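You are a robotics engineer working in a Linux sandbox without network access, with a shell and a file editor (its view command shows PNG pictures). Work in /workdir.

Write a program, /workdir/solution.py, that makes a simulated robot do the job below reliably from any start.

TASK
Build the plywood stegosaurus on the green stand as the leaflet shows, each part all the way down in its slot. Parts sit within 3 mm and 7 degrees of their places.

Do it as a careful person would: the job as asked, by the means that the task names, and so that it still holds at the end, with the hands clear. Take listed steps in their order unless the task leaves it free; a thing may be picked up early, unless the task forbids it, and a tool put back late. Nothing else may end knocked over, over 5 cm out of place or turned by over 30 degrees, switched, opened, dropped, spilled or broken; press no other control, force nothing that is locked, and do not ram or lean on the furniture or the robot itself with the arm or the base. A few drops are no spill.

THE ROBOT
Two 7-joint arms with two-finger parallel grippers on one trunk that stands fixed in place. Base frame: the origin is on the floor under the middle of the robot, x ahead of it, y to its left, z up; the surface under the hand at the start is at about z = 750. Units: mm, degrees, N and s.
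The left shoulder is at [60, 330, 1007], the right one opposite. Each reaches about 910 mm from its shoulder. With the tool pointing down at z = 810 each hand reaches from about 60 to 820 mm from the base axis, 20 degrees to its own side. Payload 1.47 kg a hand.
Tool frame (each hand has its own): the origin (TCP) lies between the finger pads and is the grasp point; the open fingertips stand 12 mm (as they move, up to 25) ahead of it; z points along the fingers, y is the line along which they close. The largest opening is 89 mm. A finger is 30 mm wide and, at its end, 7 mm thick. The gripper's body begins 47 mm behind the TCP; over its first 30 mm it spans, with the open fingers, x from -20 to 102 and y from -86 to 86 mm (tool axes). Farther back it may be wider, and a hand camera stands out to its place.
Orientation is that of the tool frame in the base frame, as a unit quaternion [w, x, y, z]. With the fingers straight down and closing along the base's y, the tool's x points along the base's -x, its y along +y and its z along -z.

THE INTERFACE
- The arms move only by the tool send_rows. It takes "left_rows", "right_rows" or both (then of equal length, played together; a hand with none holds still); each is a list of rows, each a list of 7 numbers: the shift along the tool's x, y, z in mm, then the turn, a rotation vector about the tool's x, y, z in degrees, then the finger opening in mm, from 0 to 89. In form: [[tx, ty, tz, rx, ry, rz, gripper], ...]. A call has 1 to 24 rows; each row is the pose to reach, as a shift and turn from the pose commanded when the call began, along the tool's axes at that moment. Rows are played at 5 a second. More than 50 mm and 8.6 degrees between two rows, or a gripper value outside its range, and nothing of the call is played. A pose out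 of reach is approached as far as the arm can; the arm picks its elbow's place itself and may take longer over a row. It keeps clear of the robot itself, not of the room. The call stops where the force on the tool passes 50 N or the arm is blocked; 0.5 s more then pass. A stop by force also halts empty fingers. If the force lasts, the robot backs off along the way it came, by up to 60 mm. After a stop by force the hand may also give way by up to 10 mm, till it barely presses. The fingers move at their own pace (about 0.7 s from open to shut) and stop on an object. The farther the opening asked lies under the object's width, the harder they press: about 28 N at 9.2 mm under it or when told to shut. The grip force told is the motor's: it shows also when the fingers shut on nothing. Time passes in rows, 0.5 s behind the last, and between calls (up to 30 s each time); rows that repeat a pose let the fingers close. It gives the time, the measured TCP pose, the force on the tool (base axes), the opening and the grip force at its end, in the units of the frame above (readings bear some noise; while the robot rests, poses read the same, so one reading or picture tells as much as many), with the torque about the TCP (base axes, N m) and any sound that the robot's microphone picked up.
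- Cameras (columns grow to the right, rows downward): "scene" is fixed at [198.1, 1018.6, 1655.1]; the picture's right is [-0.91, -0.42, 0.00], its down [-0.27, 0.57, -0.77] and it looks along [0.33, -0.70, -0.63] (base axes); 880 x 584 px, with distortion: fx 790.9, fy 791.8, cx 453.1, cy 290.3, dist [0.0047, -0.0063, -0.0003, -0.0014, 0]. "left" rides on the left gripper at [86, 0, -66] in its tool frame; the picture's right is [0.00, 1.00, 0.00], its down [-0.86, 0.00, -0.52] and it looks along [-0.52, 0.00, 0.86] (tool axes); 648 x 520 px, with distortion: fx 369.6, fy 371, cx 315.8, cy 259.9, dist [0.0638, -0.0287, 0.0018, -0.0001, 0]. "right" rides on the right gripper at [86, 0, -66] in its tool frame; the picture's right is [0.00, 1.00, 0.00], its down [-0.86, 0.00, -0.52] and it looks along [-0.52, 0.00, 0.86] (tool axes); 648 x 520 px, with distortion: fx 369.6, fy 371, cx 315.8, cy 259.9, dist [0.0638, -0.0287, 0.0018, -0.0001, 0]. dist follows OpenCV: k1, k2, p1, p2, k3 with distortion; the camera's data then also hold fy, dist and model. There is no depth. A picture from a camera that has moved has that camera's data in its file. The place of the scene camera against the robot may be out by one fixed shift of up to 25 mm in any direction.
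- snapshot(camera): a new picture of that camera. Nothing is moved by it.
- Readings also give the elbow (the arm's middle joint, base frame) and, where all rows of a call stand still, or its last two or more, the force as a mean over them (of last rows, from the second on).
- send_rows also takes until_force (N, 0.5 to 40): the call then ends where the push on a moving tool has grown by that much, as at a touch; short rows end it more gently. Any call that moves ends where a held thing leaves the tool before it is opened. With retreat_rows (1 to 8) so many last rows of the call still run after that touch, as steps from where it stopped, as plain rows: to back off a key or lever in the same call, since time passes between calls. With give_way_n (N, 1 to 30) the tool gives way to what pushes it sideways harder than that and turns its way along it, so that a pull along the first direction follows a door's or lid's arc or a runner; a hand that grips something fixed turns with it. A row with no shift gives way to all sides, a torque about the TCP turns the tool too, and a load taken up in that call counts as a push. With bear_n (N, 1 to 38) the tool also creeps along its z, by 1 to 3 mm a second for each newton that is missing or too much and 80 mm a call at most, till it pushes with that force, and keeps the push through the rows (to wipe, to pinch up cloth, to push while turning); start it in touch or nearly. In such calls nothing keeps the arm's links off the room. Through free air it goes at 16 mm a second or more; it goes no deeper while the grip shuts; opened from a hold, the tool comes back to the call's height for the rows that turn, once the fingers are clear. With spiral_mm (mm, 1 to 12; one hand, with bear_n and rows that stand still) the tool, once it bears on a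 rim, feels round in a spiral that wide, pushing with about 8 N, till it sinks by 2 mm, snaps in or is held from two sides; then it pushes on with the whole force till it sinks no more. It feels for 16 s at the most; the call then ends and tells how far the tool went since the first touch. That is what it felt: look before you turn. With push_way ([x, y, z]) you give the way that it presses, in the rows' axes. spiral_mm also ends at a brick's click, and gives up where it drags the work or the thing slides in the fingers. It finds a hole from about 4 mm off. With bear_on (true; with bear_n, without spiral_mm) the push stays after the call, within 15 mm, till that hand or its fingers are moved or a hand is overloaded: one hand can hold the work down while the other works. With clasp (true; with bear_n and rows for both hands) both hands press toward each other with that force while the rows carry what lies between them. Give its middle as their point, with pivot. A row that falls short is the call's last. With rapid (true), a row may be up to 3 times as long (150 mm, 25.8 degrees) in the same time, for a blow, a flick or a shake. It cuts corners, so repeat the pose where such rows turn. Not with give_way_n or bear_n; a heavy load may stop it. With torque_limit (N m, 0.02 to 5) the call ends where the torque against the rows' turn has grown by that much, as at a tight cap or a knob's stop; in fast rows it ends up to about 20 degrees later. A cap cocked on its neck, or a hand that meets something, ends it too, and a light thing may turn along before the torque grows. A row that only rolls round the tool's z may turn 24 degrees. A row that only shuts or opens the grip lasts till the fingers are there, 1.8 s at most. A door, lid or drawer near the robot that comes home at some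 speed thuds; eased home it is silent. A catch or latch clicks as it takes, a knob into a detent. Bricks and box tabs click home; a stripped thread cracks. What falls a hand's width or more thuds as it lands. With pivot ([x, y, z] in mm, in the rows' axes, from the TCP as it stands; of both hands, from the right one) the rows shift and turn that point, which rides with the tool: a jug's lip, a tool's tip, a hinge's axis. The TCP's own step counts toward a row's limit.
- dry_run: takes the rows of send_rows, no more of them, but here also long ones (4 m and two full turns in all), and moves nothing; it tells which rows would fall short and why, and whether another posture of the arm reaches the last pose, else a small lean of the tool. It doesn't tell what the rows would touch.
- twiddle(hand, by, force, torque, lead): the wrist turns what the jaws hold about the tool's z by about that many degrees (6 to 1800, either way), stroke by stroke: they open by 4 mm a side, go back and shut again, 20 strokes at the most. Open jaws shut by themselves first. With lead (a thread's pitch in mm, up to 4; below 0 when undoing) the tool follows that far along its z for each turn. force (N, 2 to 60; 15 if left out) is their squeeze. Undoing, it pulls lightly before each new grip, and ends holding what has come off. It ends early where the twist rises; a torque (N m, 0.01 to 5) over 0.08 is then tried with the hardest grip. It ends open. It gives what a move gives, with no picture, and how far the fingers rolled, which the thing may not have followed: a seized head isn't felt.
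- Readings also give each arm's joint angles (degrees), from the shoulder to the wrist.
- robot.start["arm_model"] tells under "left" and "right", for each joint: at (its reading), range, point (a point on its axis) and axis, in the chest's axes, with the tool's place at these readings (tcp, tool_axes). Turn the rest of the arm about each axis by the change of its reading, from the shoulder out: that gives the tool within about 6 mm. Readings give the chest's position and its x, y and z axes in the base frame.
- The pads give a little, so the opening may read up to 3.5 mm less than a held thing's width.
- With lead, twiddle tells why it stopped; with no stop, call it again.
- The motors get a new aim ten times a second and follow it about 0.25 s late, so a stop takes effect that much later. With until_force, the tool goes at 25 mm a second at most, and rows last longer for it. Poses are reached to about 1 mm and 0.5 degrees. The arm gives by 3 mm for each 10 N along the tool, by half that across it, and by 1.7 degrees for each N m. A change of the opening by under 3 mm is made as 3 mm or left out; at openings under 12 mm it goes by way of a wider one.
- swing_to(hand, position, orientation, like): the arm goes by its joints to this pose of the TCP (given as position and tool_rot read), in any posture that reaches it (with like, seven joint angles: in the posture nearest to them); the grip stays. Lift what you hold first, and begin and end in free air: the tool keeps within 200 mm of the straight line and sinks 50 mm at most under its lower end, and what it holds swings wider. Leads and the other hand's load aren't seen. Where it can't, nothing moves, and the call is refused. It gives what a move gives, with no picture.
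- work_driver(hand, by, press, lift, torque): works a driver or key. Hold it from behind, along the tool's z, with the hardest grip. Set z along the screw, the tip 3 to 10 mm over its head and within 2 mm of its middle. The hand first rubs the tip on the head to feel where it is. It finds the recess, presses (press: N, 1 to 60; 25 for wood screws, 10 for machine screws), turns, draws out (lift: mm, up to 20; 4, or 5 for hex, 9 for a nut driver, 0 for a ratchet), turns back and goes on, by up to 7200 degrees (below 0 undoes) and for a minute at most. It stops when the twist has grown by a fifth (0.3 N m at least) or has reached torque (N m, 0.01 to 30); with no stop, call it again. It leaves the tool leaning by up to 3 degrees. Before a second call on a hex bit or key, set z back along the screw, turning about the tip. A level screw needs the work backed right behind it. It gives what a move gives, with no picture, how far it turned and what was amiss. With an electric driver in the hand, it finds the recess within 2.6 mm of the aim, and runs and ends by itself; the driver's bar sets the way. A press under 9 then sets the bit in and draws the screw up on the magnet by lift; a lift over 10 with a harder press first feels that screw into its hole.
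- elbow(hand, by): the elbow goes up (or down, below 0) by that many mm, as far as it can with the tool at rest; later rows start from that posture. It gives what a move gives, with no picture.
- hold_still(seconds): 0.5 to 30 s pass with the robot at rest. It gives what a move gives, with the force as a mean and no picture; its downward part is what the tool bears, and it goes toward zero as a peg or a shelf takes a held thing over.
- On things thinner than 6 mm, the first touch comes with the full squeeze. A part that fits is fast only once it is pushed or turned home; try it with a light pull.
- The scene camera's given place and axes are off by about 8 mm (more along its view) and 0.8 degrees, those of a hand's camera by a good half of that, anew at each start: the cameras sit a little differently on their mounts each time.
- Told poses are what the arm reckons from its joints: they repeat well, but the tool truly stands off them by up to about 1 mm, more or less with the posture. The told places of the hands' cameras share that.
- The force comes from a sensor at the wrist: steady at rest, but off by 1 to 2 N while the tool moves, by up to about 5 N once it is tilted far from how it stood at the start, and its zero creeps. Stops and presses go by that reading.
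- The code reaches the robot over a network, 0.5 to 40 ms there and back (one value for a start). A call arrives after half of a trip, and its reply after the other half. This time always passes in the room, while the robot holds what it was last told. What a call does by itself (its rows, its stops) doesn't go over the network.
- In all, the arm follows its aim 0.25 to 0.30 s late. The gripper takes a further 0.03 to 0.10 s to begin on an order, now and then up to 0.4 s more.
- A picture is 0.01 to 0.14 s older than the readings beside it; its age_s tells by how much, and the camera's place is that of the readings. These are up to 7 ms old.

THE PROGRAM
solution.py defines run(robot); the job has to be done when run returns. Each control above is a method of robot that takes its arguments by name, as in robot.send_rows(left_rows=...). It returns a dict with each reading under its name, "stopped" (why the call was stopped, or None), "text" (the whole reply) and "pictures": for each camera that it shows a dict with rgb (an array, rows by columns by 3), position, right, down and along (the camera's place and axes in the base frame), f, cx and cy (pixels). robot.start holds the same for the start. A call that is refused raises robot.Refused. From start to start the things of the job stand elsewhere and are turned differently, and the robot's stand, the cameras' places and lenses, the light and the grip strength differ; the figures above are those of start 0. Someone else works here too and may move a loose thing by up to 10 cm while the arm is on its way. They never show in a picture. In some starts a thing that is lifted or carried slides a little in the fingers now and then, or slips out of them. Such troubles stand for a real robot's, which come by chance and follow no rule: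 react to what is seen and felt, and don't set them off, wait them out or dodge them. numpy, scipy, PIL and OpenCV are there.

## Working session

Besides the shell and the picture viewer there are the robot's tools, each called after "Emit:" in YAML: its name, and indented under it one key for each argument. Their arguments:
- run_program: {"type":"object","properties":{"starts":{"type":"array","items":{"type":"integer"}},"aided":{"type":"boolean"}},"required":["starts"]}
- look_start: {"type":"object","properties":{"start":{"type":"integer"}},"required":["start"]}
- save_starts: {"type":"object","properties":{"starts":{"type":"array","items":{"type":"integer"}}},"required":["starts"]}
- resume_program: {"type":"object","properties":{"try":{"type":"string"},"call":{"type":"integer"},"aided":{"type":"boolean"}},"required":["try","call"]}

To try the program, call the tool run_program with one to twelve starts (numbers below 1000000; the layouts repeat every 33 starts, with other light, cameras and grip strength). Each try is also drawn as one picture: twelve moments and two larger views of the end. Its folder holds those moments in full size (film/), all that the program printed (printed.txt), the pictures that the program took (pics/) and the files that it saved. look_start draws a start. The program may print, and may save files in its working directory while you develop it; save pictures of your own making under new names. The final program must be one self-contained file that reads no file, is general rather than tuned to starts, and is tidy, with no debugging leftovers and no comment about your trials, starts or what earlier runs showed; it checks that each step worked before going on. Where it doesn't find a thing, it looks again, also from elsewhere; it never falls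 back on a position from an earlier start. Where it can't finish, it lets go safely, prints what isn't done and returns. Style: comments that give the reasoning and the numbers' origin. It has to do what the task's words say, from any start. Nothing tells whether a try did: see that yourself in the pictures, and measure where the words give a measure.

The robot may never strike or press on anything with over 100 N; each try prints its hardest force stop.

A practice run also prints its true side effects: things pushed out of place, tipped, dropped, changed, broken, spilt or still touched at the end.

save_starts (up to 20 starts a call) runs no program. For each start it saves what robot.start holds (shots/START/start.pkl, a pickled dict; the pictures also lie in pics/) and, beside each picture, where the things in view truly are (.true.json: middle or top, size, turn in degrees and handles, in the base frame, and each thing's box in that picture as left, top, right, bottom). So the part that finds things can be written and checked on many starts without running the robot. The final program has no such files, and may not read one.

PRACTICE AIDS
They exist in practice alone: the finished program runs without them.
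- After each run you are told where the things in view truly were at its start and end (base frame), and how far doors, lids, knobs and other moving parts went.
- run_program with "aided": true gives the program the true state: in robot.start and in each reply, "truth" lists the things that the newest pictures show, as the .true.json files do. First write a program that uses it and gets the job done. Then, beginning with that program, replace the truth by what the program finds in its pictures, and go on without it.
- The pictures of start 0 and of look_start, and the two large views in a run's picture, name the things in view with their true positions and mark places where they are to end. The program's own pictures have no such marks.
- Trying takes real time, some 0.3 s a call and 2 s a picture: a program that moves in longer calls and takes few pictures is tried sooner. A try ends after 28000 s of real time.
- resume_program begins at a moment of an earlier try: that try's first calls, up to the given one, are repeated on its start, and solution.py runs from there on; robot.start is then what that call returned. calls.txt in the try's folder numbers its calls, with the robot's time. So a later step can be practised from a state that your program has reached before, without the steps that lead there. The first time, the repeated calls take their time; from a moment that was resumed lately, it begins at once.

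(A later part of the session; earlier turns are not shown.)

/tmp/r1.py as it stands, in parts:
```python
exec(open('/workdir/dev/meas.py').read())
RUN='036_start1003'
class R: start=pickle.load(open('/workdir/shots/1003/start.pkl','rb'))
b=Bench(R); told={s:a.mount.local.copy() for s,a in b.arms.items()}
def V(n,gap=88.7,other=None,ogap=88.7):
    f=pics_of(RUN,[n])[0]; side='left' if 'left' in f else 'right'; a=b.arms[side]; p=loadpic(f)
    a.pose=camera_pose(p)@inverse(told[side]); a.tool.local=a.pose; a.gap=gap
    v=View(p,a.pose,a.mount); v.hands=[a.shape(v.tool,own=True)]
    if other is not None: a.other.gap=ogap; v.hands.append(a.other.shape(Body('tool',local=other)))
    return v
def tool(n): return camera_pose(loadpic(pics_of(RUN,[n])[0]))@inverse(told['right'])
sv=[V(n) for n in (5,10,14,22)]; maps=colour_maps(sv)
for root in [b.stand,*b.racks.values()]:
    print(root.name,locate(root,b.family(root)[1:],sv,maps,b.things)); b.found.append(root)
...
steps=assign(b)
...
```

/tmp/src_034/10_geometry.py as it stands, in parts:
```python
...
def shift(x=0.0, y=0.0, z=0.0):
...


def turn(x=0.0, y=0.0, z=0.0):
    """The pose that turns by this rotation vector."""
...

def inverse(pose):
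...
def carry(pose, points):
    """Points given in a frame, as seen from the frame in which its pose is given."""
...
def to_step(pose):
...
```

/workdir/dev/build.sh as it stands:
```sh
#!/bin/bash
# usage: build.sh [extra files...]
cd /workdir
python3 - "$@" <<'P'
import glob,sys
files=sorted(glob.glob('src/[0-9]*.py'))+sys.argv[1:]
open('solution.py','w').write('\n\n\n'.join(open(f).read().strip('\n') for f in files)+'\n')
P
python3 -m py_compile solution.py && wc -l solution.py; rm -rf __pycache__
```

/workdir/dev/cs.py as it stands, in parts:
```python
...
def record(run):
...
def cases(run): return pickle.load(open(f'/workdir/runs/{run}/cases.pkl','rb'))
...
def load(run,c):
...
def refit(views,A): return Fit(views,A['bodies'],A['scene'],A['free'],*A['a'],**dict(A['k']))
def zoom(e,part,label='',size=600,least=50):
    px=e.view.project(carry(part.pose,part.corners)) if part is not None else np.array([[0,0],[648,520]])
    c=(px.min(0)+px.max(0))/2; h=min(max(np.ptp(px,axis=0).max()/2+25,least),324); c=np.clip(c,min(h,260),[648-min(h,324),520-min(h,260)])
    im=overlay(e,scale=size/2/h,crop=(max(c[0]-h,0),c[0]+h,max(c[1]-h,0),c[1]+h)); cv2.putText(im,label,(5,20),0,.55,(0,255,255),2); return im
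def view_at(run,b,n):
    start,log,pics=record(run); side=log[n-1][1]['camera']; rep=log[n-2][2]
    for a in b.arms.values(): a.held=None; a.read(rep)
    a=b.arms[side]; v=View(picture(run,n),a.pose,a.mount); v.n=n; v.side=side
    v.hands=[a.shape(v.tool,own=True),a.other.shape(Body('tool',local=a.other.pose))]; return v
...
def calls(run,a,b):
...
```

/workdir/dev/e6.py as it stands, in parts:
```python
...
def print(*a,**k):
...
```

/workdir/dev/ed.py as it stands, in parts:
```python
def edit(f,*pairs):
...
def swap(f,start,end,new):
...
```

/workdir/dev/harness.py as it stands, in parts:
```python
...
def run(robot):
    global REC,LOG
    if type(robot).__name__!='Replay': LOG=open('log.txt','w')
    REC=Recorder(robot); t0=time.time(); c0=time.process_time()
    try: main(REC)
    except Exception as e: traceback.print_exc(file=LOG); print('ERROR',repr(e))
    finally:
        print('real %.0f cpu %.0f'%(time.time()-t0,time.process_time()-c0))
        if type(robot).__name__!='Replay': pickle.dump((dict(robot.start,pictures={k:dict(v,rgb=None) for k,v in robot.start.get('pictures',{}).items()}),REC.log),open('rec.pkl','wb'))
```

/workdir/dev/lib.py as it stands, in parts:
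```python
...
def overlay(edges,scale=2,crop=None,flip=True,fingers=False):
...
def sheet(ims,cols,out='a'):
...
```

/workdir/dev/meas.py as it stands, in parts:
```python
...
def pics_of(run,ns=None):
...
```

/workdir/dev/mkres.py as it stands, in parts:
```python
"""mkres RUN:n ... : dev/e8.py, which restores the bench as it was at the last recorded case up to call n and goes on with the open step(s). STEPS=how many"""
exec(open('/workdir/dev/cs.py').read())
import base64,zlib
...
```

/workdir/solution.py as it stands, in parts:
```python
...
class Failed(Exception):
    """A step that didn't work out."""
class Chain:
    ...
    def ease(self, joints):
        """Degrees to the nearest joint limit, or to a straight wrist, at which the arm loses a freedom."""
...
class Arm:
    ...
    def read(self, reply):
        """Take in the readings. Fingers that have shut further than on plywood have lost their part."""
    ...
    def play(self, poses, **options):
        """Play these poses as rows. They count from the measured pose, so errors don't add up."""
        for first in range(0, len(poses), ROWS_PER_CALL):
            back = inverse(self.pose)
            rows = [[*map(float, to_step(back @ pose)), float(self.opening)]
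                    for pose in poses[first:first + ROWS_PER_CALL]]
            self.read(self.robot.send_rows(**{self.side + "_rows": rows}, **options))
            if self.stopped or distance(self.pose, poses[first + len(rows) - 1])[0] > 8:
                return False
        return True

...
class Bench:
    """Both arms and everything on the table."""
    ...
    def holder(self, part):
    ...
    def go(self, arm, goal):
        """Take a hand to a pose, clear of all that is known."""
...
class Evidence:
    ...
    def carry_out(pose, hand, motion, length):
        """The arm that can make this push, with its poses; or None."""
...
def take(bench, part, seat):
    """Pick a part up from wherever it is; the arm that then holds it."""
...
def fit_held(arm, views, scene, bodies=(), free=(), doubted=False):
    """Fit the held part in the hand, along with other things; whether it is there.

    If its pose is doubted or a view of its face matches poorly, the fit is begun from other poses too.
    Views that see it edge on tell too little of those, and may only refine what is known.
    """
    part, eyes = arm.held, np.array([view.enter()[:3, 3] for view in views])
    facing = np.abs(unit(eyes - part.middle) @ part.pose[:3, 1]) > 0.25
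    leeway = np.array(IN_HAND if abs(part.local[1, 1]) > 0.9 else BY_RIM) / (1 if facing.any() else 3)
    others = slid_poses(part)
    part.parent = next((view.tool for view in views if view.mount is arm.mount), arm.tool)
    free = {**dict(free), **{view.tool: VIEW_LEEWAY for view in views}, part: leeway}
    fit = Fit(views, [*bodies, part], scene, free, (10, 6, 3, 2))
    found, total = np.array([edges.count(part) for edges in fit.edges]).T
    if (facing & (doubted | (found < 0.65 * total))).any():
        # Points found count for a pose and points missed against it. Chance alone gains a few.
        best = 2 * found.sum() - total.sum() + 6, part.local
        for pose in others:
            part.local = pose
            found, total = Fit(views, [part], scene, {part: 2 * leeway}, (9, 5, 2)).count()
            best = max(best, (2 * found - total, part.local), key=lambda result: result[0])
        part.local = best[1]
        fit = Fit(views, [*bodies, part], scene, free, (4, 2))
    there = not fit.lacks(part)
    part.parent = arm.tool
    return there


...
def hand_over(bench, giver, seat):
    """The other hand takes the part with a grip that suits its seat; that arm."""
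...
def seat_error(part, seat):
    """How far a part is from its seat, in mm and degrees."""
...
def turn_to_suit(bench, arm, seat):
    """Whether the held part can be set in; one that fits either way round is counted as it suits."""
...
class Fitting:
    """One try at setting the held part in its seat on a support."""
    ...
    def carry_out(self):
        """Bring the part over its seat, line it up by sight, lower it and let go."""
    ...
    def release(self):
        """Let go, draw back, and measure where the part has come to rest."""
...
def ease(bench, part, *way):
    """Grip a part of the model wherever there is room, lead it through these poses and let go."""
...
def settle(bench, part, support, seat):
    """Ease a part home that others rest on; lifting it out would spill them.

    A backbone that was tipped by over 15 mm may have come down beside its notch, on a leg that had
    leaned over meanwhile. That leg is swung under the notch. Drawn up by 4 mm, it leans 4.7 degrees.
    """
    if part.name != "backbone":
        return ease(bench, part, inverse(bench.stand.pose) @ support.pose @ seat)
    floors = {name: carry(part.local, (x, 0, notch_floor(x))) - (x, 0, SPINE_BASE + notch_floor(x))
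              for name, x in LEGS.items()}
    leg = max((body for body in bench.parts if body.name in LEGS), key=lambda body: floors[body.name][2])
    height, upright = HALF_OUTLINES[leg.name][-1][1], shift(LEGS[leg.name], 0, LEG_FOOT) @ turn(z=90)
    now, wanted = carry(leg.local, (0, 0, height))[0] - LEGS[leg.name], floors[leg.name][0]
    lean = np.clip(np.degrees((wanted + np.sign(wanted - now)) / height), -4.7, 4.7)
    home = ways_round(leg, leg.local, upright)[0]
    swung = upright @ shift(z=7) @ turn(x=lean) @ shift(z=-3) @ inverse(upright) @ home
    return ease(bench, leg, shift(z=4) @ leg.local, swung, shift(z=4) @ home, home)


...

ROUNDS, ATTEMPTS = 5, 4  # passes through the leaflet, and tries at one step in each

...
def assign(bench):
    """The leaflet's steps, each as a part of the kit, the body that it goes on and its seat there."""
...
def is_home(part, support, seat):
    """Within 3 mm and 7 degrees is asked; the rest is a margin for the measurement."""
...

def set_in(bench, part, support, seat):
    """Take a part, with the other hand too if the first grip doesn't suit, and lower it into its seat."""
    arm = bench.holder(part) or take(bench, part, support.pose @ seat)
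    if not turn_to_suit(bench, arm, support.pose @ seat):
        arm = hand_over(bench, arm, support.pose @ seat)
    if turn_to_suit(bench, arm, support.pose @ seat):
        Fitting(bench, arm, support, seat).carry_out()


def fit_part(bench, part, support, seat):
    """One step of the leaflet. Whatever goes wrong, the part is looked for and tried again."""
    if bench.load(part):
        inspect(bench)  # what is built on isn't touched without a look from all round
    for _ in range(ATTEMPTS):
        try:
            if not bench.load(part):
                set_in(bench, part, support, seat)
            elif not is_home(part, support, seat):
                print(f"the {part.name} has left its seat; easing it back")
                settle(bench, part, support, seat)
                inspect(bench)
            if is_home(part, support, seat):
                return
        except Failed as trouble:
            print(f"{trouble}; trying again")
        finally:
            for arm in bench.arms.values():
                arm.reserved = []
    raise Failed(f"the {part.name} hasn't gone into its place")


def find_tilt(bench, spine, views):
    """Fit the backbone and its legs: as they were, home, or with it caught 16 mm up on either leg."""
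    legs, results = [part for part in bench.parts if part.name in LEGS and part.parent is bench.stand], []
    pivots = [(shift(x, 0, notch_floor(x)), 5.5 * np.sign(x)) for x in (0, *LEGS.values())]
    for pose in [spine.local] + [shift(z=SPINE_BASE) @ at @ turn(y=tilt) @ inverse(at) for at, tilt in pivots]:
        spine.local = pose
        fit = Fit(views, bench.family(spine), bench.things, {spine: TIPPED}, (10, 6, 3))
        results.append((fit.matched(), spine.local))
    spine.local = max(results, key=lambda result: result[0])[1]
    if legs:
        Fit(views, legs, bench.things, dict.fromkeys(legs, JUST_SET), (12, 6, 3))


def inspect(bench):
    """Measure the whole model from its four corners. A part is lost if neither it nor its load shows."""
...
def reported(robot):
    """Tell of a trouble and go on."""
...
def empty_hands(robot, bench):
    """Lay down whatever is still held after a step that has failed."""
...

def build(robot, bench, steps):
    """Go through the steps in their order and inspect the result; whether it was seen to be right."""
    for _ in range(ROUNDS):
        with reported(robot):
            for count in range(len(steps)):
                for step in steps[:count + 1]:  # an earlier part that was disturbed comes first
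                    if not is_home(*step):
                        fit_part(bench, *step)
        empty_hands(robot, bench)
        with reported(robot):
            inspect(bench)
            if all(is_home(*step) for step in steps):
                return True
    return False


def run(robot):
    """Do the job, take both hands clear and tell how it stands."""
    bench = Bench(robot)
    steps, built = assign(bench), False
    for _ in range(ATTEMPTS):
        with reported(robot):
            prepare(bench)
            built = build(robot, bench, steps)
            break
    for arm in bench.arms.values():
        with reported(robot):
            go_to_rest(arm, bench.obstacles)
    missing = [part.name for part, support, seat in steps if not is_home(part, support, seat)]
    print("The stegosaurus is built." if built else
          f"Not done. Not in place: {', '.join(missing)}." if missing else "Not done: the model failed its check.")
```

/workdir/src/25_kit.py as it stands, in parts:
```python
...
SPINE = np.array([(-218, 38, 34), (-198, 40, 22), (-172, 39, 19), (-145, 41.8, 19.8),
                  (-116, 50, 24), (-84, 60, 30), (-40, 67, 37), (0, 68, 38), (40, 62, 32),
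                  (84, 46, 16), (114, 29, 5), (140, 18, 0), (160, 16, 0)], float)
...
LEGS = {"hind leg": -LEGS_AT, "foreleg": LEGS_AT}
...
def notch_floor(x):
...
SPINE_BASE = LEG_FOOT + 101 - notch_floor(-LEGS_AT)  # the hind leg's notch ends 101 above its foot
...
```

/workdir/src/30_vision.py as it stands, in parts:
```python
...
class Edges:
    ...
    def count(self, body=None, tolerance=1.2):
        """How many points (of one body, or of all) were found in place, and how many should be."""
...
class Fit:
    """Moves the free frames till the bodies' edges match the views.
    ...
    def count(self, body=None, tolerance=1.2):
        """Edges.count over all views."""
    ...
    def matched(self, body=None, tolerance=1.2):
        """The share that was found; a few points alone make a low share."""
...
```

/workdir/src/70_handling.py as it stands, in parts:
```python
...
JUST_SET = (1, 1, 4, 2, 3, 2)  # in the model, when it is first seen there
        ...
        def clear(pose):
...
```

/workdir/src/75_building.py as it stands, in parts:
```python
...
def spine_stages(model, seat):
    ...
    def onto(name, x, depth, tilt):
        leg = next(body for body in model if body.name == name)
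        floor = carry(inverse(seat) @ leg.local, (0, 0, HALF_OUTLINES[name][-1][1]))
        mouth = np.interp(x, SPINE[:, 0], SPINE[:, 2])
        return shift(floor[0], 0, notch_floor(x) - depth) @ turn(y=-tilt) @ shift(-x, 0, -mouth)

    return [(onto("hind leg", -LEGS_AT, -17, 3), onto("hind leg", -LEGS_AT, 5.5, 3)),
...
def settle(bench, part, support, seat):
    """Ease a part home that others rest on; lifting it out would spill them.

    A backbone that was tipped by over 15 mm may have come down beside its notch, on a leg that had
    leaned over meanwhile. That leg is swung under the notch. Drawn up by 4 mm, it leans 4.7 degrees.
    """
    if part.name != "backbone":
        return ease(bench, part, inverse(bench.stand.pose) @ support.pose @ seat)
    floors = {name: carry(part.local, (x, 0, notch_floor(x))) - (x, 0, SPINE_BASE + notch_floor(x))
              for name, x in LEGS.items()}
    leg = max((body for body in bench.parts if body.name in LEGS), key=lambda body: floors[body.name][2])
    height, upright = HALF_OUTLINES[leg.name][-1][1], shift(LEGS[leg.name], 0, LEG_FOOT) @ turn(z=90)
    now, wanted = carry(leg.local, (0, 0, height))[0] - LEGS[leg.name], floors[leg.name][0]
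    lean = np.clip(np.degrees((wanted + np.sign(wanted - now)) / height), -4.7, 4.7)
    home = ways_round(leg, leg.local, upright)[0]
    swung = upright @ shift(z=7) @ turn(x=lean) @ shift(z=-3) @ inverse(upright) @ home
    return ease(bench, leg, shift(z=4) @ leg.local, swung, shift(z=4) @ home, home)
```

```bash
cd /workdir && sed -n '/^def fit_held/,/^def meetings/p' /tmp/src_034/70_handling.py; sed -n '/def measure/,/def lower/p' /tmp/src_034/75_building.py; sed -n '/def carry_out/,/def measure/p' /tmp/src_034/75_building.py; grep -n -i "skull" src/25_kit.py src/20_shapes.py src/65_grasping.py; grep -h "PECK" runs/032_start*/log.txt | awk '{print $4,$5,$6}' | sort | uniq -c | sort -rn | head -30
```

```text
def fit_held(arm, views, scene, bodies=(), free=()):
    """Fit the held part in the hand, along with other things; whether it is there.

    If it matches poorly, the fit is begun from other poses too. Views that see it edge on tell too
    little of those, and may only refine what is known.
    """
    part, eyes = arm.held, np.array([view.enter()[:3, 3] for view in views])
    faced = np.abs(unit(eyes - part.middle) @ part.pose[:3, 1]).max() > 0.25
    leeway = np.array(IN_HAND if abs(part.local[1, 1]) > 0.9 else BY_RIM) / (1 if faced else 3)
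    others = slid_poses(part)
    part.parent = next((view.tool for view in views if view.mount is arm.mount), arm.tool)
    free = {**dict(free), **{view.tool: VIEW_LEEWAY for view in views}, part: leeway}
    fit = Fit(views, [*bodies, part], scene, free, (10, 6, 3, 2))
    if faced and fit.count(part)[1] > 12 and fit.matched(part) < 0.5:
        best = fit.matched(part) + 0.15, part.local
        for pose in others:
            part.local = pose
            share = Fit(views, [part], scene, {part: 2 * leeway}, (9, 5, 2), spacing=5).matched()
            best = max(best, (share, part.local), key=lambda result: result[0])
        part.local = best[1]
        fit = Fit(views, [*bodies, part], scene, free, (4, 2))
    there = not fit.lacks(part)
    part.parent = arm.tool
    return there


def meetings(bench, giver, grip):
    def measure(self, *views):
        """Fit the model and the held part to these views; the holding hand's own one comes last."""
        if not self.bench.check(self.bench.stand, views[0], slack=4):
            raise Failed("the stand had to be found anew")
        if not fit_held(self.arm, views, self.bench.things, self.model, self.loose):
            raise Failed(f"the {self.part.name} doesn't show in the hand")
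        self.height = release_height(self.bench, self.arm, self.goal)
        if self.height is None:
            raise Failed(f"the {self.part.name} has slid too far in the fingers")
        if views[-1].mount is self.arm.mount:
            self.error = views[-1].told @ inverse(views[-1].tool.local)

    def lower(self, force):
    def carry_out(self):
        """Bring the part over its seat, line it up by sight, lower it and let go."""
        arm, hover = self.arm, self.engaged + 4
        top = max(carry(body.pose, body.corners)[:, 2].max() for body in self.model)
        clear = max(top - self.goal[2, 3], self.engaged) + 15
        self.bench.go(arm, self.over(clear))
        arm.reserve(self.over(0), self.over(clear / 2), self.over(clear + 60))
        self.measure(watch(self.bench, arm, self.goal))
        arm.move(self.over(clear))
        arm.move(self.over(hover), speed=100)
        for force in PECKS:
            self.measure(arm.other.look(), arm.look())
            if distance(arm.pose, self.over(hover))[0] < 2.5 and self.lower(force):
                return self.release()
            arm.move(self.over(hover), speed=20)
        arm.move(self.over(clear), speed=100)
        raise Failed(f"the {self.part.name} doesn't go into its slot")

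    def measure(self, *views):
src/25_kit.py:9:PLY = 5.0  # the thickness of all parts but the skull
src/25_kit.py:64:PEG_AT = 152  # the peg on the neck that takes the skull
src/25_kit.py:66:# The skull's origin is in the mouth of its socket.
src/25_kit.py:67:SKULL_OUTLINE = [(-14, 0), (30.7, 0), (37.6, 3), (36.6, 9), (20.7, 16), (6.3, 24), (-8, 24), (-15, 16)]
src/25_kit.py:68:SKULL_THICKNESS = 15.7
src/25_kit.py:99:    if kind == "skull":
src/25_kit.py:100:        half, eye = SKULL_THICKNESS / 2, arc(9.3, 15.7, 3.4, range(0, 360, 45))
src/25_kit.py:101:        return [Slab(SKULL_OUTLINE, -half, half, UPRIGHT, "wood", "edge")] + [
src/25_kit.py:172:    return steps + [("skull", 2, shift(PEG_AT, 0, 19))]  # there the peg meets the end of its socket
src/65_grasping.py:148:    """All but the backbone and the skull fit either way round; the lesser turn comes first."""
      2 hind leg True
      1 short rib True
      1 foreleg True 3.5
      1 backbone True 3.5
```

```bash
cd /workdir && grep -n -B2 -A4 "^class Failed" src/*; cat dev/ed.py; grep -l "doesn't go into" runs/0[23]*/log.txt runs/03*/printed.txt 2>/dev/null
```

```text
src/40_arm.py-12-
src/40_arm.py-13-
src/40_arm.py:14:class Failed(Exception):
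src/40_arm.py-15-    """A step that didn't work out."""
src/40_arm.py-16-
src/40_arm.py-17-
src/40_arm.py-18-class Chain:
def edit(f,*pairs):
    s=open(f'/workdir/src/{f}.py').read()
    for a,b in pairs:
        assert s.count(a)==1,(f,a,s.count(a)); s=s.replace(a,b)
    open(f'/workdir/src/{f}.py','w').write(s)
def swap(f,start,end,new):
    s=open(f'/workdir/src/{f}.py').read(); a=s.index(start); b=s.index(end,a+1) if end else len(s)
    open(f'/workdir/src/{f}.py','w').write(s[:a]+new+s[b:])
runs/020_start7/log.txt
runs/033_start28/log.txt
runs/036_start1003/printed.txt
```

```bash
cd /workdir && cat > /tmp/e2.py <<'E'
exec(open('/workdir/dev/ed.py').read())
edit('70_handling',("""        # Points found count for a pose and points missed against it. Chance alone gains a few.
        best = 2 * found.sum() - total.sum() + 6, part.local
""","""        # Points found count for a pose and points missed against it. A wrong pose gains up to 8 by
        # chance, as by hiding an edge that is too faint to be found.
        best = 2 * found.sum() - total.sum() + (5 if doubted else 10), part.local
"""))
edit('75_building',('''"""Bring the part over its seat, line it up by sight, lower it and let go."""''','''"""Bring the part over its seat, line it up by sight, lower it and let go; whether it went in."""'''),
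("""                return self.release()
""","""                self.release()
                return True
"""),
("""        raise Failed(f"the {self.part.name} doesn't go into its slot")
""","""        return False
"""),
("""    if part.name != "backbone":
        return ease(""","""    print(f"the {part.name} has left its seat; easing it back")
    if part.name != "backbone":
        return ease("""))
edit('80_run',('ROUNDS, ATTEMPTS = 5, 4  # passes through the leaflet, and tries at one step in each','ROUNDS, ATTEMPTS = 10, 4  # spells of work between inspections, and tries at one step in each'))
swap('80_run','def set_in(','def find_tilt(','''def fit_part(bench, part, support, seat):
    """One step of the leaflet. A part that is missed or lost on its way is looked for and tried again."""
    for _ in range(ATTEMPTS):
        try:
            arm = bench.holder(part) or take(bench, part, support.pose @ seat)
            if not turn_to_suit(bench, arm, support.pose @ seat):
                arm = hand_over(bench, arm, support.pose @ seat)
            if turn_to_suit(bench, arm, support.pose @ seat) and not Fitting(bench, arm, support, seat).carry_out():
                break  # the part or the model isn't where it seems; it takes a new grip and an inspection
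            if is_home(part, support, seat):
                return
        except Failed as trouble:
            print(f"{trouble}; trying again")
        finally:
            for arm in bench.arms.values():
                arm.reserved = []
    raise Failed(f"the {part.name} hasn't gone into its place")


def work(bench, steps):
    """Take the open steps, the earliest first. What is built on is touched only right after an inspection."""
    for taken in range(len(steps)):
        step = next((step for step in steps if not is_home(*step)), None)
        if step is None or bench.load(step[0]):
            if step and not taken:
                settle(bench, *step)
            return
        fit_part(bench, *step)


''')
swap('80_run','def build(','def run(','''def build(robot, bench, steps):
    """Work and inspect by turns; whether the model was at last seen to be right."""
    inspected = True
    for _ in range(ROUNDS):
        with reported(robot):
            if inspected:
                work(bench, steps)
        empty_hands(robot, bench)
        inspected = False
        with reported(robot):
            inspect(bench)
            inspected = True
        if inspected and all(is_home(*step) for step in steps):
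            return True
    return False


''')
E
python3 /tmp/e2.py && dev/build.sh && awk 'length>116' solution.py
export OMP_NUM_THREADS=1; cat > /tmp/c5.py <<'E'
exec(open('/workdir/dev/cs.py').read())
# largest seat error of parts already in the model, as the bench had it at the start of each new step
for run in sorted(os.path.basename(os.path.dirname(f)) for f in glob.glob('/workdir/runs/03[24]*/cases.pkl')):
    class R: start=record(run)[0]
    b=Bench(R); steps=assign(b); worst={}
    for c in cases(run):
        if c['who'] not in('sight','seek'): continue
        for p,s,seat in steps:
            par,local=c['bodies'][('part',b.parts.index(p))]
            if par==(('stand',) if s is b.stand else ('part',b.parts.index(s))):
                p.local=local; worst[p.name]=np.maximum(worst.get(p.name,0),seat_error(p,seat))
    print(run,' '.join('%s %.1f/%.1f'%(k,*v) for k,v in worst.items() if v[0]>1.2 or v[1]>3))
E
python3 /tmp/c5.py
```

```text
2599 solution.py
032_start21 short rib 1.3/1.5
032_start25 long rib 0.8/3.3 short rib 1.2/2.1
032_start26 short rib 1.7/1.3 small plate 1.5/2.3
032_start27 short rib 1.5/2.0
032_start28 short rib 1.3/1.3
032_start29 short rib 1.2/1.8
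032_start30 short rib 1.4/1.1
032_start31 long rib 1.6/1.0 short rib 1.4/1.3
032_start32 foreleg 0.7/3.1 short rib 1.3/3.4
034_start12 short rib 1.2/2.3
034_start22 short rib 1.5/3.4
034_start26 short rib 1.7/1.7
034_start3 long rib 1.9/1.1 short rib 1.6/1.9
034_start7 short rib 1.5/4.3
```

```bash
cd /workdir && export OMP_NUM_THREADS=1; cat > /tmp/c6.py <<'E'
exec(open('/workdir/dev/cs.py').read())
import time
_F=Fit.__init__; M=[]
def _f(s,views,bodies,*a,**k):
    _F(s,views,bodies,*a,**k); M.append(s.matched(tolerance=1.8))
Fit.__init__=_f
for run in sys.argv[1:]:
    c=[c for c in cases(run) if c['who']=='inspect'][-1]; b,views,A=load(run,c); it=iter(views); b.look_at=lambda *a:next(it)
    class R: start=record(run)[0]
    b0=Bench(R); idx=lambda x:b.stand if x is b0.stand else b.parts[b0.parts.index(x)]
    steps=[(idx(p),idx(s),t) for p,s,t in assign(b0)]; M.clear(); t=time.process_time()
    inspect(b); E=np.array([seat_error(p,t) for p,s,t in steps])
    print(run,np.round(M,2),'home',sum(is_home(*s) for s in steps),len(steps),'max',E.max(0),steps[E[:,0].argmax()][0].name,'spine',to_step(inverse(steps[2][2])@steps[2][0].local),'cpu %.0f'%(time.process_time()-t),flush=True)
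E
(python3 /tmp/c6.py 032_start21 032_start25 032_start26 032_start27 032_start28 032_start29 032_start30 > /tmp/c6a.txt 2>&1 &) ; python3 /tmp/c6.py 032_start31 032_start32 034_start12 034_start22 034_start26 034_start3 034_start7; sleep 20; cat /tmp/c6a.txt
```

```text
032_start31 [0.91 0.87 0.87 0.87 0.87 0.9  0.88] home 20 20 max [1.26 4.01] short rib spine [ 0.06  0.55 -0.03  0.43 -0.   -0.15] cpu 9
032_start32 [0.96 0.86 0.86 0.86 0.86 0.89 0.89] home 20 20 max [1.36 3.69] short rib spine [-0.22 -0.01  0.01  0.14 -0.03 -0.13] cpu 9
034_start12 [0.9  0.89 0.89 0.89 0.89 0.92 0.9 ] home 20 20 max [1.13 2.08] short rib spine [ 0.1   0.62 -0.    0.06  0.01 -0.  ] cpu 10
034_start22 [0.87 0.9  0.91 0.9  0.91 0.93 0.9 ] home 20 20 max [1.32 2.56] short rib spine [ 0.15 -0.29 -0.05 -0.14  0.01 -0.18] cpu 9
034_start26 [0.85 0.85 0.85 0.85 0.86 0.93 0.87] home 20 20 max [1.45 3.81] short rib spine [ 0.32  0.07 -0.06  0.25  0.03  0.26] cpu 9
034_start3 [0.92 0.87 0.87 0.86 0.87 0.89 0.89] home 20 20 max [1.37 3.79] short rib spine [ 0.48  0.19  0.03  0.33  0.04 -0.4 ] cpu 9
034_start7 [0.87 0.89 0.89 0.9  0.89 0.92 0.9 ] home 20 20 max [1.36 4.37] short rib spine [-0.15  0.2  -0.12  0.03  0.01  0.2 ] cpu 9
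032_start21 [0.9  0.87 0.87 0.87 0.87 0.9  0.89] home 20 20 max [1.15 2.43] short rib spine [ 0.18  0.44 -0.04 -0.    0.   -0.12] cpu 9
032_start25 [0.93 0.88 0.88 0.88 0.88 0.91 0.9 ] home 20 20 max [1.07 3.73] short rib spine [ 0.08  0.17 -0.02  0.17  0.05  0.19] cpu 9
032_start26 [0.85 0.87 0.87 0.87 0.87 0.93 0.88] home 20 20 max [1.56 3.83] short rib spine [ 0.47 -0.08 -0.08  0.2   0.04  0.14] cpu 9
032_start27 [0.92 0.86 0.86 0.86 0.86 0.9  0.88] home 20 20 max [1.47 3.68] short rib spine [-0.15  0.36 -0.04  0.18  0.02 -0.07] cpu 9
032_start28 [0.92 0.87 0.87 0.87 0.87 0.91 0.89] home 20 20 max [1.28 3.79] short rib spine [ 0.38  0.24 -0.06  0.06  0.1  -0.24] cpu 9
032_start29 [0.92 0.87 0.86 0.87 0.87 0.91 0.9 ] home 20 20 max [1.18 3.76] short rib spine [ 0.09 -0.   -0.09  0.11  0.02 -0.29] cpu 9
032_start30 [0.92 0.89 0.89 0.88 0.89 0.92 0.91] home 20 20 max [1.27 1.97] short rib spine [-0.18 -0.41 -0.04  0.19  0.02 -0.13] cpu 9
```

```bash
cd /workdir && export OMP_NUM_THREADS=1; cat > /tmp/c7.py <<'E'
exec(open('/tmp/r1.py').read())
exec(open('/workdir/dev/cs.py').read().split('def zoom')[1].split('def view_at')[0].join(['def zoom','']))
_F=Fit.__init__; M=[]
def _f(s,views,bodies,*a,**k):
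    _F(s,views,bodies,*a,**k); M.append(s.matched(tolerance=1.8)); global LAST; LAST=s
Fit.__init__=_f
views=[V(n) for n in (1280,1284,1290,1294)]; it=iter(views); b.look_at=lambda *a:next(it)
inspect(b); print(np.round(M,2))
for p,s,t in steps[:-1]: print(p.name,is_home(p,s,t),to_step(inverse(t)@p.local),'%.2f'%LAST.matched(p) if p in LAST.edges[0].bodies else '')
sheet([overlay(e,scale=1) for e in LAST.edges],2)
pickle.dump(dict(bodies=[(x.local,None if x.parent is None else 'stand' if x.parent is b.stand else b.parts.index(x.parent) if x.parent in b.parts else x.parent.name) for x in b.parts],roots=[x.local for x in [b.stand,*b.racks.values()]],mounts={s:a.mount.local for s,a in b.arms.items()}),open('/tmp/b1003.pkl','wb'))
E
python3 /tmp/c7.py; grep -n -B3 -A6 "1294" runs/036_start1003/calls.txt | head -40; head -5 runs/036_start1003/calls.txt
```

```text
stand True
bone rack True
plate rack True
holder True
0.906819847995449 [449.87  44.14 750.  ]
[0.89 0.61 0.61 0.27 0.86 0.9  0.89]
hind leg True [ 0.15 -0.03 -0.02  1.71 -0.04 -0.07] 0.89
foreleg True [ 0.07  0.48 -0.12  3.15 -0.04 -0.08] 0.85
backbone False [ 1.89  0.17  7.85  0.04  5.3  -0.09] 0.68
long rib True [ 0.1  -0.16 -0.07  0.33  0.03  0.08] 0.64
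plain rib True [-0.02 -0.05  0.21 -0.13 -0.03  0.1 ] 0.72
plain rib True [-0.06  0.03 -0.02 -0.05 -0.04  0.01] 0.70
short rib True [ 0.11 -0.27  0.66  0.15  0.02  1.01] 0.75
short rib True [ 0.02  0.02  0.53  0.11 -0.05 -0.53] 0.73
wide ring True [ 0.03 -0.36 -0.21  0.38  0.07 -0.  ] 0.84
wide ring True [-0.03  0.02 -0.04 -0.03 -0.1  -0.24] 0.78
narrow ring True [-0.08  0.03  0.    0.04 -0.08  0.03] 0.80
spike fork True [-0.08  0.11  0.08  0.01  0.04  0.07] 0.92
spike fork True [-0.05  0.05  0.08 -0.01  0.11  0.05] 0.92
large plate True [ 0.07  0.03  0.08 -0.07  0.15 -0.16] 0.86
large plate True [-0.08 -0.09  0.02  0.05  0.04 -0.08] 0.86
small plate True [ 0.1  -0.05  0.22  0.08  0.28 -0.19] 0.82
small plate True [-0.21  0.12  0.21 -0.28 -0.17  0.21] 0.85
small plate True [-0.01  0.02  0.22  0.04 -0.13 -0.7 ] 0.81
small plate True [ 0.12  0.1   0.18 -0.01  0.09  0.67] 0.87
1291-1291 1824.5 s send_rows
1292-1292 1828.0 s swing_to
1293-1293 1828.8 s send_rows
1294:1294 1829.7 s send_rows
1295-1295 1830.7 s hold_still
1296-1296 1830.8 s snapshot
1297-1297 1834.9 s swing_to
1298-1298 1835.7 s send_rows
1299-1299 1838.2 s send_rows
1300-1300 1839.2 s hold_still
1 3.4 s swing_to
2 4.1 s send_rows
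3 5.2 s hold_still
4 5.2 s snapshot
5 9.1 s swing_to
```

View /workdir/pics/a.png

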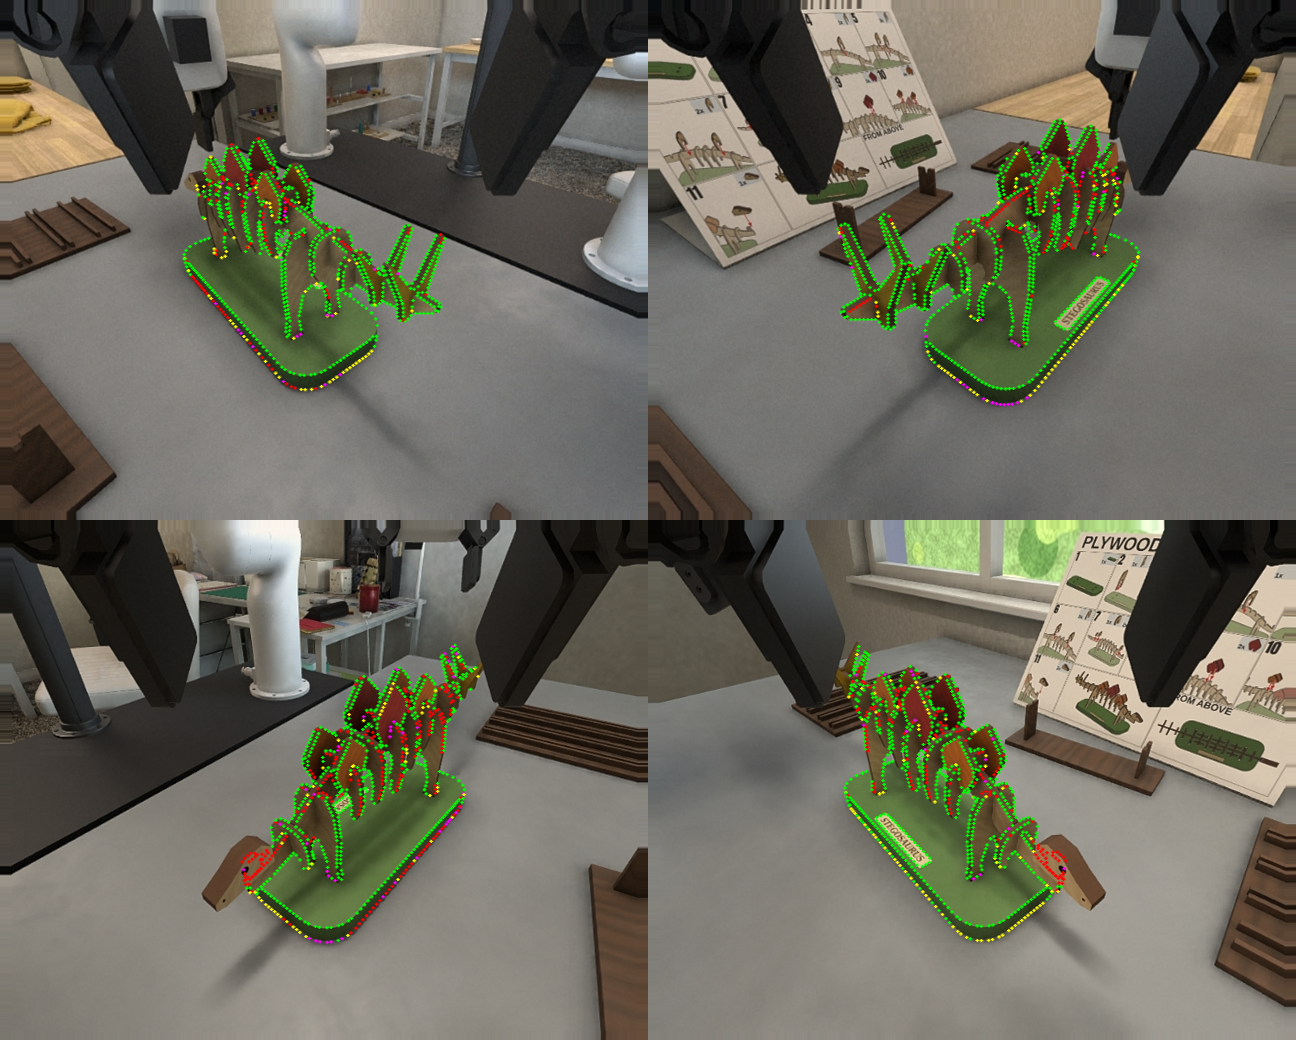

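```bash
cd /workdir && ls runs/036_start1003/pics | grep png | sort -n | awk -F_ '$1>1240 && $1<1310' | tr '\n' ' '; echo; ls runs/036_start1003/pics | grep -c png; grep -c snapshot runs/036_start1003/calls.txt; grep snapshot runs/036_start1003/calls.txt | awk '{split($1,a,/[-:]/); if (a[1]>1200 && a[1]<1310) printf "%s ", $1}'; echo; sed -n 1,12p runs/036_start1003/calls.txt;  sed -n 1255,1300p runs/036_start1003/calls.txt; sed -n '/^def leaflet_steps/,$p' src/25_kit.py; sed -n 10,64p src/25_kit.py
```

```text
1242_left.png 1247_left.png 1249_right.png 1252_left.png 1254_right.png 1258_left.png 1261_left.png 1264_left.png 1267_left.png 1269_right.png 1273_left.png 1275_right.png 1280_left.png 1284_left.png 1290_right.png 1294_right.png 1298_left.png 1303_left.png 
381
378
1201 1204 1206 1210 1212 1217 1221 1227 1231 1235 1239 1250 1257 1259 1262 1264 1274 1279 1281 1284 1286 1296 1301 1303 1306 1308 
1 3.4 s swing_to
2 4.1 s send_rows
3 5.2 s hold_still
4 5.2 s snapshot
5 9.1 s swing_to
6 9.8 s send_rows
7 10.9 s hold_still
8 10.9 s snapshot
9 13.8 s swing_to
10 14.6 s send_rows
11 15.6 s hold_still
12 15.6 s snapshot
1255 1786.3 s send_rows
1256 1787.3 s hold_still
1257 1787.4 s snapshot
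1258 1788.4 s hold_still
1259 1788.4 s snapshot
1260 1790.1 s send_rows
1261 1791.1 s hold_still
1262 1791.1 s snapshot
1263 1792.1 s hold_still
1264 1792.2 s snapshot
1265 1793.4 s send_rows
1266 1795.4 s send_rows
1267 1796.3 s send_rows
1268 1797.3 s send_rows
1269 1798.9 s send_rows
1270 1802.1 s swing_to
1271 1802.9 s send_rows
1272 1803.8 s send_rows
1273 1804.8 s hold_still
1274 1804.9 s snapshot
1275 1809.1 s swing_to
1276 1809.8 s send_rows
1277 1812.4 s send_rows
1278 1813.4 s hold_still
1279 1813.4 s snapshot
1280 1814.5 s hold_still
1281 1814.5 s snapshot
1282 1816.0 s send_rows
1283 1817.0 s hold_still
1284 1817.0 s snapshot
1285 1818.1 s hold_still
1286 1818.1 s snapshot
1287 1819.3 s send_rows
1288 1821.1 s send_rows
1289 1822.0 s send_rows
1290 1823.0 s send_rows
1291 1824.5 s send_rows
1292 1828.0 s swing_to
1293 1828.8 s send_rows
1294 1829.7 s send_rows
1295 1830.7 s hold_still
1296 1830.8 s snapshot
1297 1834.9 s swing_to
1298 1835.7 s send_rows
1299 1838.2 s send_rows
1300 1839.2 s hold_still
def leaflet_steps():
    """The build in the leaflet's order: each part, the step that it goes on, and its seat there."""
    steps = [("hind leg", None, shift(-LEGS_AT, 0, LEG_FOOT) @ turn(z=90)),
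             ("foreleg", None, shift(LEGS_AT, 0, LEG_FOOT) @ turn(z=90)),
             ("backbone", None, shift(z=SPINE_BASE))]
    for kind, places in (("long rib", [0]), ("plain rib", [28, -28]), ("short rib", [56, -56]),
                         ("wide ring", [114, -116]), ("narrow ring", [-144]), ("spike fork", [-172, -198])):
        steps += [(kind, 2, shift(x, 0, notch_floor(x) - slot_ceiling(kind)) @ turn(z=90)) for x in places]
    for kind, rib in (("large plate", 3), ("small plate", 6), ("small plate", 7)):
        floor = HALF_OUTLINES[steps[rib][0]][-1][1] - 13
        steps += [(kind, rib, shift(x, 0, floor - slot_ceiling(kind)) @ turn(z=90)) for x in (14, -14)]
    return steps + [("skull", 2, shift(PEG_AT, 0, 19))]  # there the peg meets the end of its socket
SLOT = 2.75  # half the width of every slot
MOUTH = 4.25  # half its width at the lead-in, which is 2.6 deep


def foot_slot(mouth, depth):
    """The right half of a slot that is open downward, from its ceiling to its mouth."""
    return [(0, mouth + depth), (SLOT, mouth + depth), (SLOT, mouth + 2.6), (MOUTH, mouth)]


def plate_notch(top):
    """The notch 14 mm beside a rib's middle that takes a back plate, and the rib's crown."""
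    return [(16.75, top - 4.8), (16.75, top - 13), (11.25, top - 13), (11.25, top - 2.9),
            (9.75, top - 0.5), (0, top)]


def leg(apart, crotch, hip, top):
    """A leg frame whose 12 mm tabs stand this far from its middle."""
    return [(0, crotch), (apart - 11, crotch - 4.5), (apart - 4, crotch / 2), (apart - 6, 11),
            (apart - 6, 1), (apart - 5, 0), (apart + 5, 0), (apart + 6, 1), (apart + 6, 11),
            (apart + 9, 13), (apart + 6, crotch / 2), (hip, crotch + 8), (hip - 3, top - 14),
            (hip - 11, top), (MOUTH, top), (SLOT, top - 2.6), (SLOT, top - 14), (0, top - 14)]


HALF_OUTLINES = {
    "hind leg": leg(23, 60.5, 30, 115),
    "foreleg": leg(16, 52.3, 24, 101),
    "long rib": foot_slot(43.1, 11.1) + [(18.1, 42.7), (21.1, 21.1), (19.1, 0), (25.6, 0),
                                         (30.1, 27.9), (29.8, 56.2), (27, 65.9), (20.9, 72.5),
                                         (18.1, 73.6)] + plate_notch(76.4),
    "plain rib": foot_slot(34.1, 11.1) + [(16.1, 33.7), (19.1, 16.8), (17.1, 0), (23.6, 0),
                                          (28.1, 22.1), (27.8, 47), (25.1, 55.9), (19.4, 61.9),
                                          (10.9, 64.8), (0, 65.4)],
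    "short rib": foot_slot(25.1, 11.1) + [(14.1, 24.7), (17.1, 12.1), (15.1, 0), (21.6, 0),
                                          (26.1, 17), (25.8, 38.1), (23.5, 47.9),
                                          (17.9, 54.8)] + plate_notch(58.4),
    "wide ring": foot_slot(12, 11.1) + [(8.5, 11.7), (11.6, 5.8), (9.7, 0), (15.6, 0), (20.1, 9),
                                        (19.8, 23.1), (18, 30.9), (14, 36.1), (8, 38.7), (0, 39.3)],
    "narrow ring": foot_slot(6.1, 11.1) + [(5.4, 5.9), (8.7, 2.7), (6.6, 0), (10.8, 0), (15.1, 5.8),
                                           (14.9, 17), (13.4, 23.9), (10.4, 28.5), (5.9, 30.8),
                                           (0, 31.3)],
    "spike fork": foot_slot(0, 10.1) + [(11, 0), (12, 14.1), (26.1, 48.1), (24.6, 49.2), (4, 22.1),
                                        (0, 21.2)],
    "large plate": foot_slot(0, 10.1) + [(12, 0), (23, 22), (22, 31.2), (2, 52), (0, 52)],
    "small plate": foot_slot(0, 10.1) + [(12, 0), (20, 17.8), (19, 25.2), (2, 42), (0, 42)],
}
FACE_PAINTS = {"spike fork": "yellow", "large plate": "red", "small plate": "orange"}

# The backbone from tail to neck: x, its upper and its lower edge. Notches go half way through.
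SPINE = np.array([(-218, 38, 34), (-198, 40, 22), (-172, 39, 19), (-145, 41.8, 19.8),
                  (-116, 50, 24), (-84, 60, 30), (-40, 67, 37), (0, 68, 38), (40, 62, 32),
                  (84, 46, 16), (114, 29, 5), (140, 18, 0), (160, 16, 0)], float)
NOTCHES = (-198, -172, -144, -116, -56, -28, 0, 28, 56, 114)
LEGS_AT = 84  # the two notches in the lower edge, and the holes in the stand
LEGS = {"hind leg": -LEGS_AT, "foreleg": LEGS_AT}
PEG_AT = 152  # the peg on the neck that takes the skull
```

```bash
cd /workdir && export OMP_NUM_THREADS=1; cat >> /tmp/c7.py <<'E'
leg=steps[0][0]; seat=steps[0][2]; ims=[]
for lean in (-4,-2,0,2,4):
    leg.local=seat@shift(z=7)@turn(x=lean)@shift(z=-7)
    f=Fit(views,[leg],b.things,{leg:JUST_SET},(6,3,2)); print(lean,to_step(inverse(seat)@leg.local),f.count(leg))
    if lean==2: ims+=[zoom(e,leg,'',size=600) for e in f.edges[:2]]
sheet(ims,2)
sp=steps[2][0]; print({name: carry(sp.local, (x, 0, notch_floor(x))) - (x, 0, SPINE_BASE + notch_floor(x)) for name, x in LEGS.items()}, 'mouth',carry(sp.local,(-84,0,30))-(-84,0,SPINE_BASE+30))
calls_=[l.split()[0] for l in open('/workdir/runs/036_start1003/calls.txt') if 'snapshot' in l]
pics=[f for f in pics_of(RUN,range(1,9999))]; print(len(pics),len(calls_)); print([(os.path.basename(p),c) for p,c in zip(pics,calls_) if 1270<int(os.path.basename(p).split('_')[0])<1305])
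E
python3 /tmp/c7.py | tail -9
```

```text
small plate True [ 0.12  0.1   0.18 -0.01  0.09  0.67] 0.87
-4 [ 0.15 -0.19  0.04  1.56 -0.06 -0.08] [182.33 197.58]
-2 [ 0.14 -0.11  0.01  1.63 -0.05 -0.08] [181.92 197.18]
0 [ 0.14 -0.04  0.    1.69 -0.05 -0.1 ] [179.82 196.86]
2 [ 0.12  0.06 -0.05  1.77 -0.03 -0.09] [181.43 197.01]
4 [ 0.11  0.15 -0.09  1.85 -0.02 -0.08] [180.38 196.79]
{'hind leg': array([ 6.41,  0.27, 15.42]), 'foreleg': array([ 4.4 ,  0.03, -0.03])} mouth [ 5.02  0.28 15.48]
378 378
[('1273_left.png', '1210'), ('1275_right.png', '1212'), ('1280_left.png', '1217'), ('1284_left.png', '1221'), ('1290_right.png', '1227'), ('1294_right.png', '1231'), ('1298_left.png', '1235'), ('1303_left.png', '1239')]
```

View /workdir/pics/a.png

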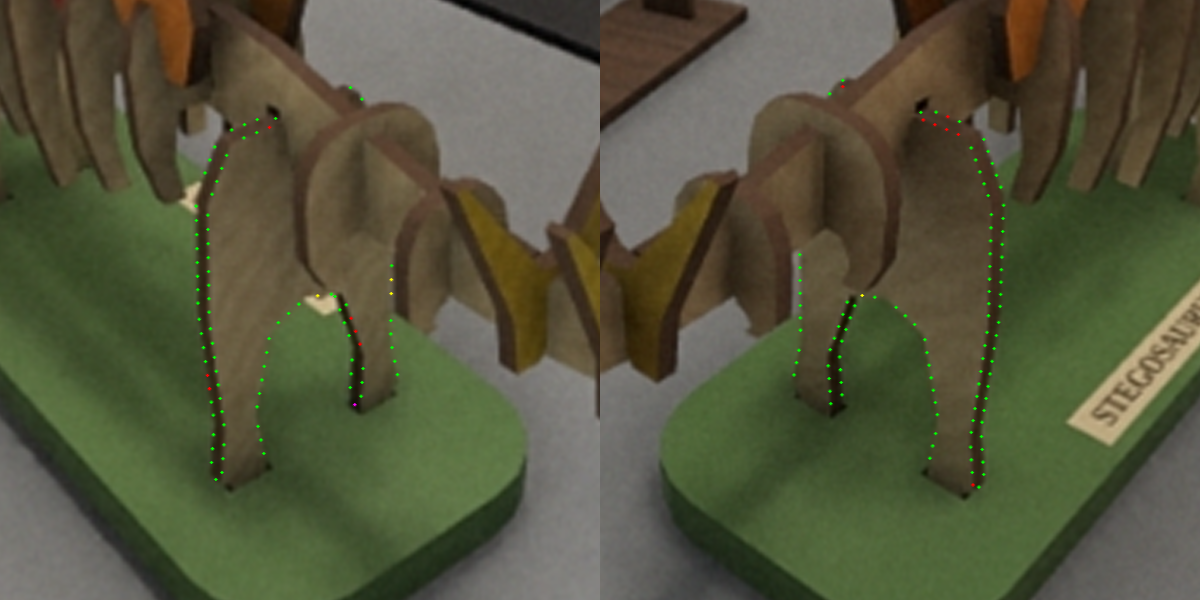

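```bash
cd /workdir && export OMP_NUM_THREADS=1; cat > /tmp/e3.py <<'E'
exec(open('/workdir/dev/ed.py').read())
edit('75_building',("""    floors = {name: carry(part.local, (x, 0, notch_floor(x))) - (x, 0, SPINE_BASE + notch_floor(x))
              for name, x in LEGS.items()}
    leg = max((body for body in bench.parts if body.name in LEGS), key=lambda body: floors[body.name][2])
""","""    mouths = {name: (x, 0, notch_mouth(x)) for name, x in LEGS.items()}
    offsets = {name: carry(inverse(seat) @ part.local, mouth) - mouth for name, mouth in mouths.items()}
    leg = max((body for body in bench.parts if body.name in LEGS), key=lambda body: offsets[body.name][2])
"""),("LEGS[leg.name], floors[leg.name][0]","LEGS[leg.name], offsets[leg.name][0]"),
("lean = np.clip(np.degrees((wanted + np.sign(wanted - now)) / height), -4.7, 4.7)","lean = np.clip(np.degrees((wanted + 2 * np.sign(wanted - now)) / height), -4.7, 4.7)"),
("""        mouth = np.interp(x, SPINE[:, 0], SPINE[:, 2])
        return shift(floor[0], 0, notch_floor(x) - depth) @ turn(y=-tilt) @ shift(-x, 0, -mouth)
""","""        return shift(floor[0], 0, notch_floor(x) - depth) @ turn(y=-tilt) @ shift(-x, 0, -notch_mouth(x))
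"""))
E
python3 /tmp/e3.py; grep -n -A4 "^def notch_floor" src/25_kit.py; sed -n '/^class Arm/,/def read/p' src/40_arm.py; grep -n "SPINE\[" src/*
```

```text
71:def notch_floor(x):
72-    return np.interp(x, SPINE[:, 0], SPINE[:, 1:].mean(1))
73-
74-
75-def spine_edge(column, notches):
class Arm:
    """One arm with its gripper and camera."""

    def __init__(self, robot, side):
        self.robot, self.side, self.other, self.held = robot, side, None, None
        start = robot.start
        chest = from_axes(start["chest position"], start["chest axes"])
        self.chain = Chain(start["arm_model"][side], chest)
        self.tool = Body("tool")  # what a held part rides on
        self.opening = WIDE_OPEN  # as asked; self.gap is as read
        self.reserved = []  # poses, with their joints, that the other arm is to keep clear of
        self.tried = []  # poses at which it has gone for the present part, to try others next
        self.read(start)
        self.mount = Body("mount", local=inverse(self.pose) @ camera_pose(start["pictures"][side]))

    def read(self, reply):
src/25_kit.py:72:    return np.interp(x, SPINE[:, 0], SPINE[:, 1:].mean(1))
src/25_kit.py:78:    points = [(x, z) for x, z in SPINE[:, [0, column]] if min(abs(x - n) for n in notches) > MOUTH]
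src/25_kit.py:80:        rim = np.interp(n + np.array([-MOUTH, -SLOT, SLOT, MOUTH]), SPINE[:, 0], SPINE[:, column])
```

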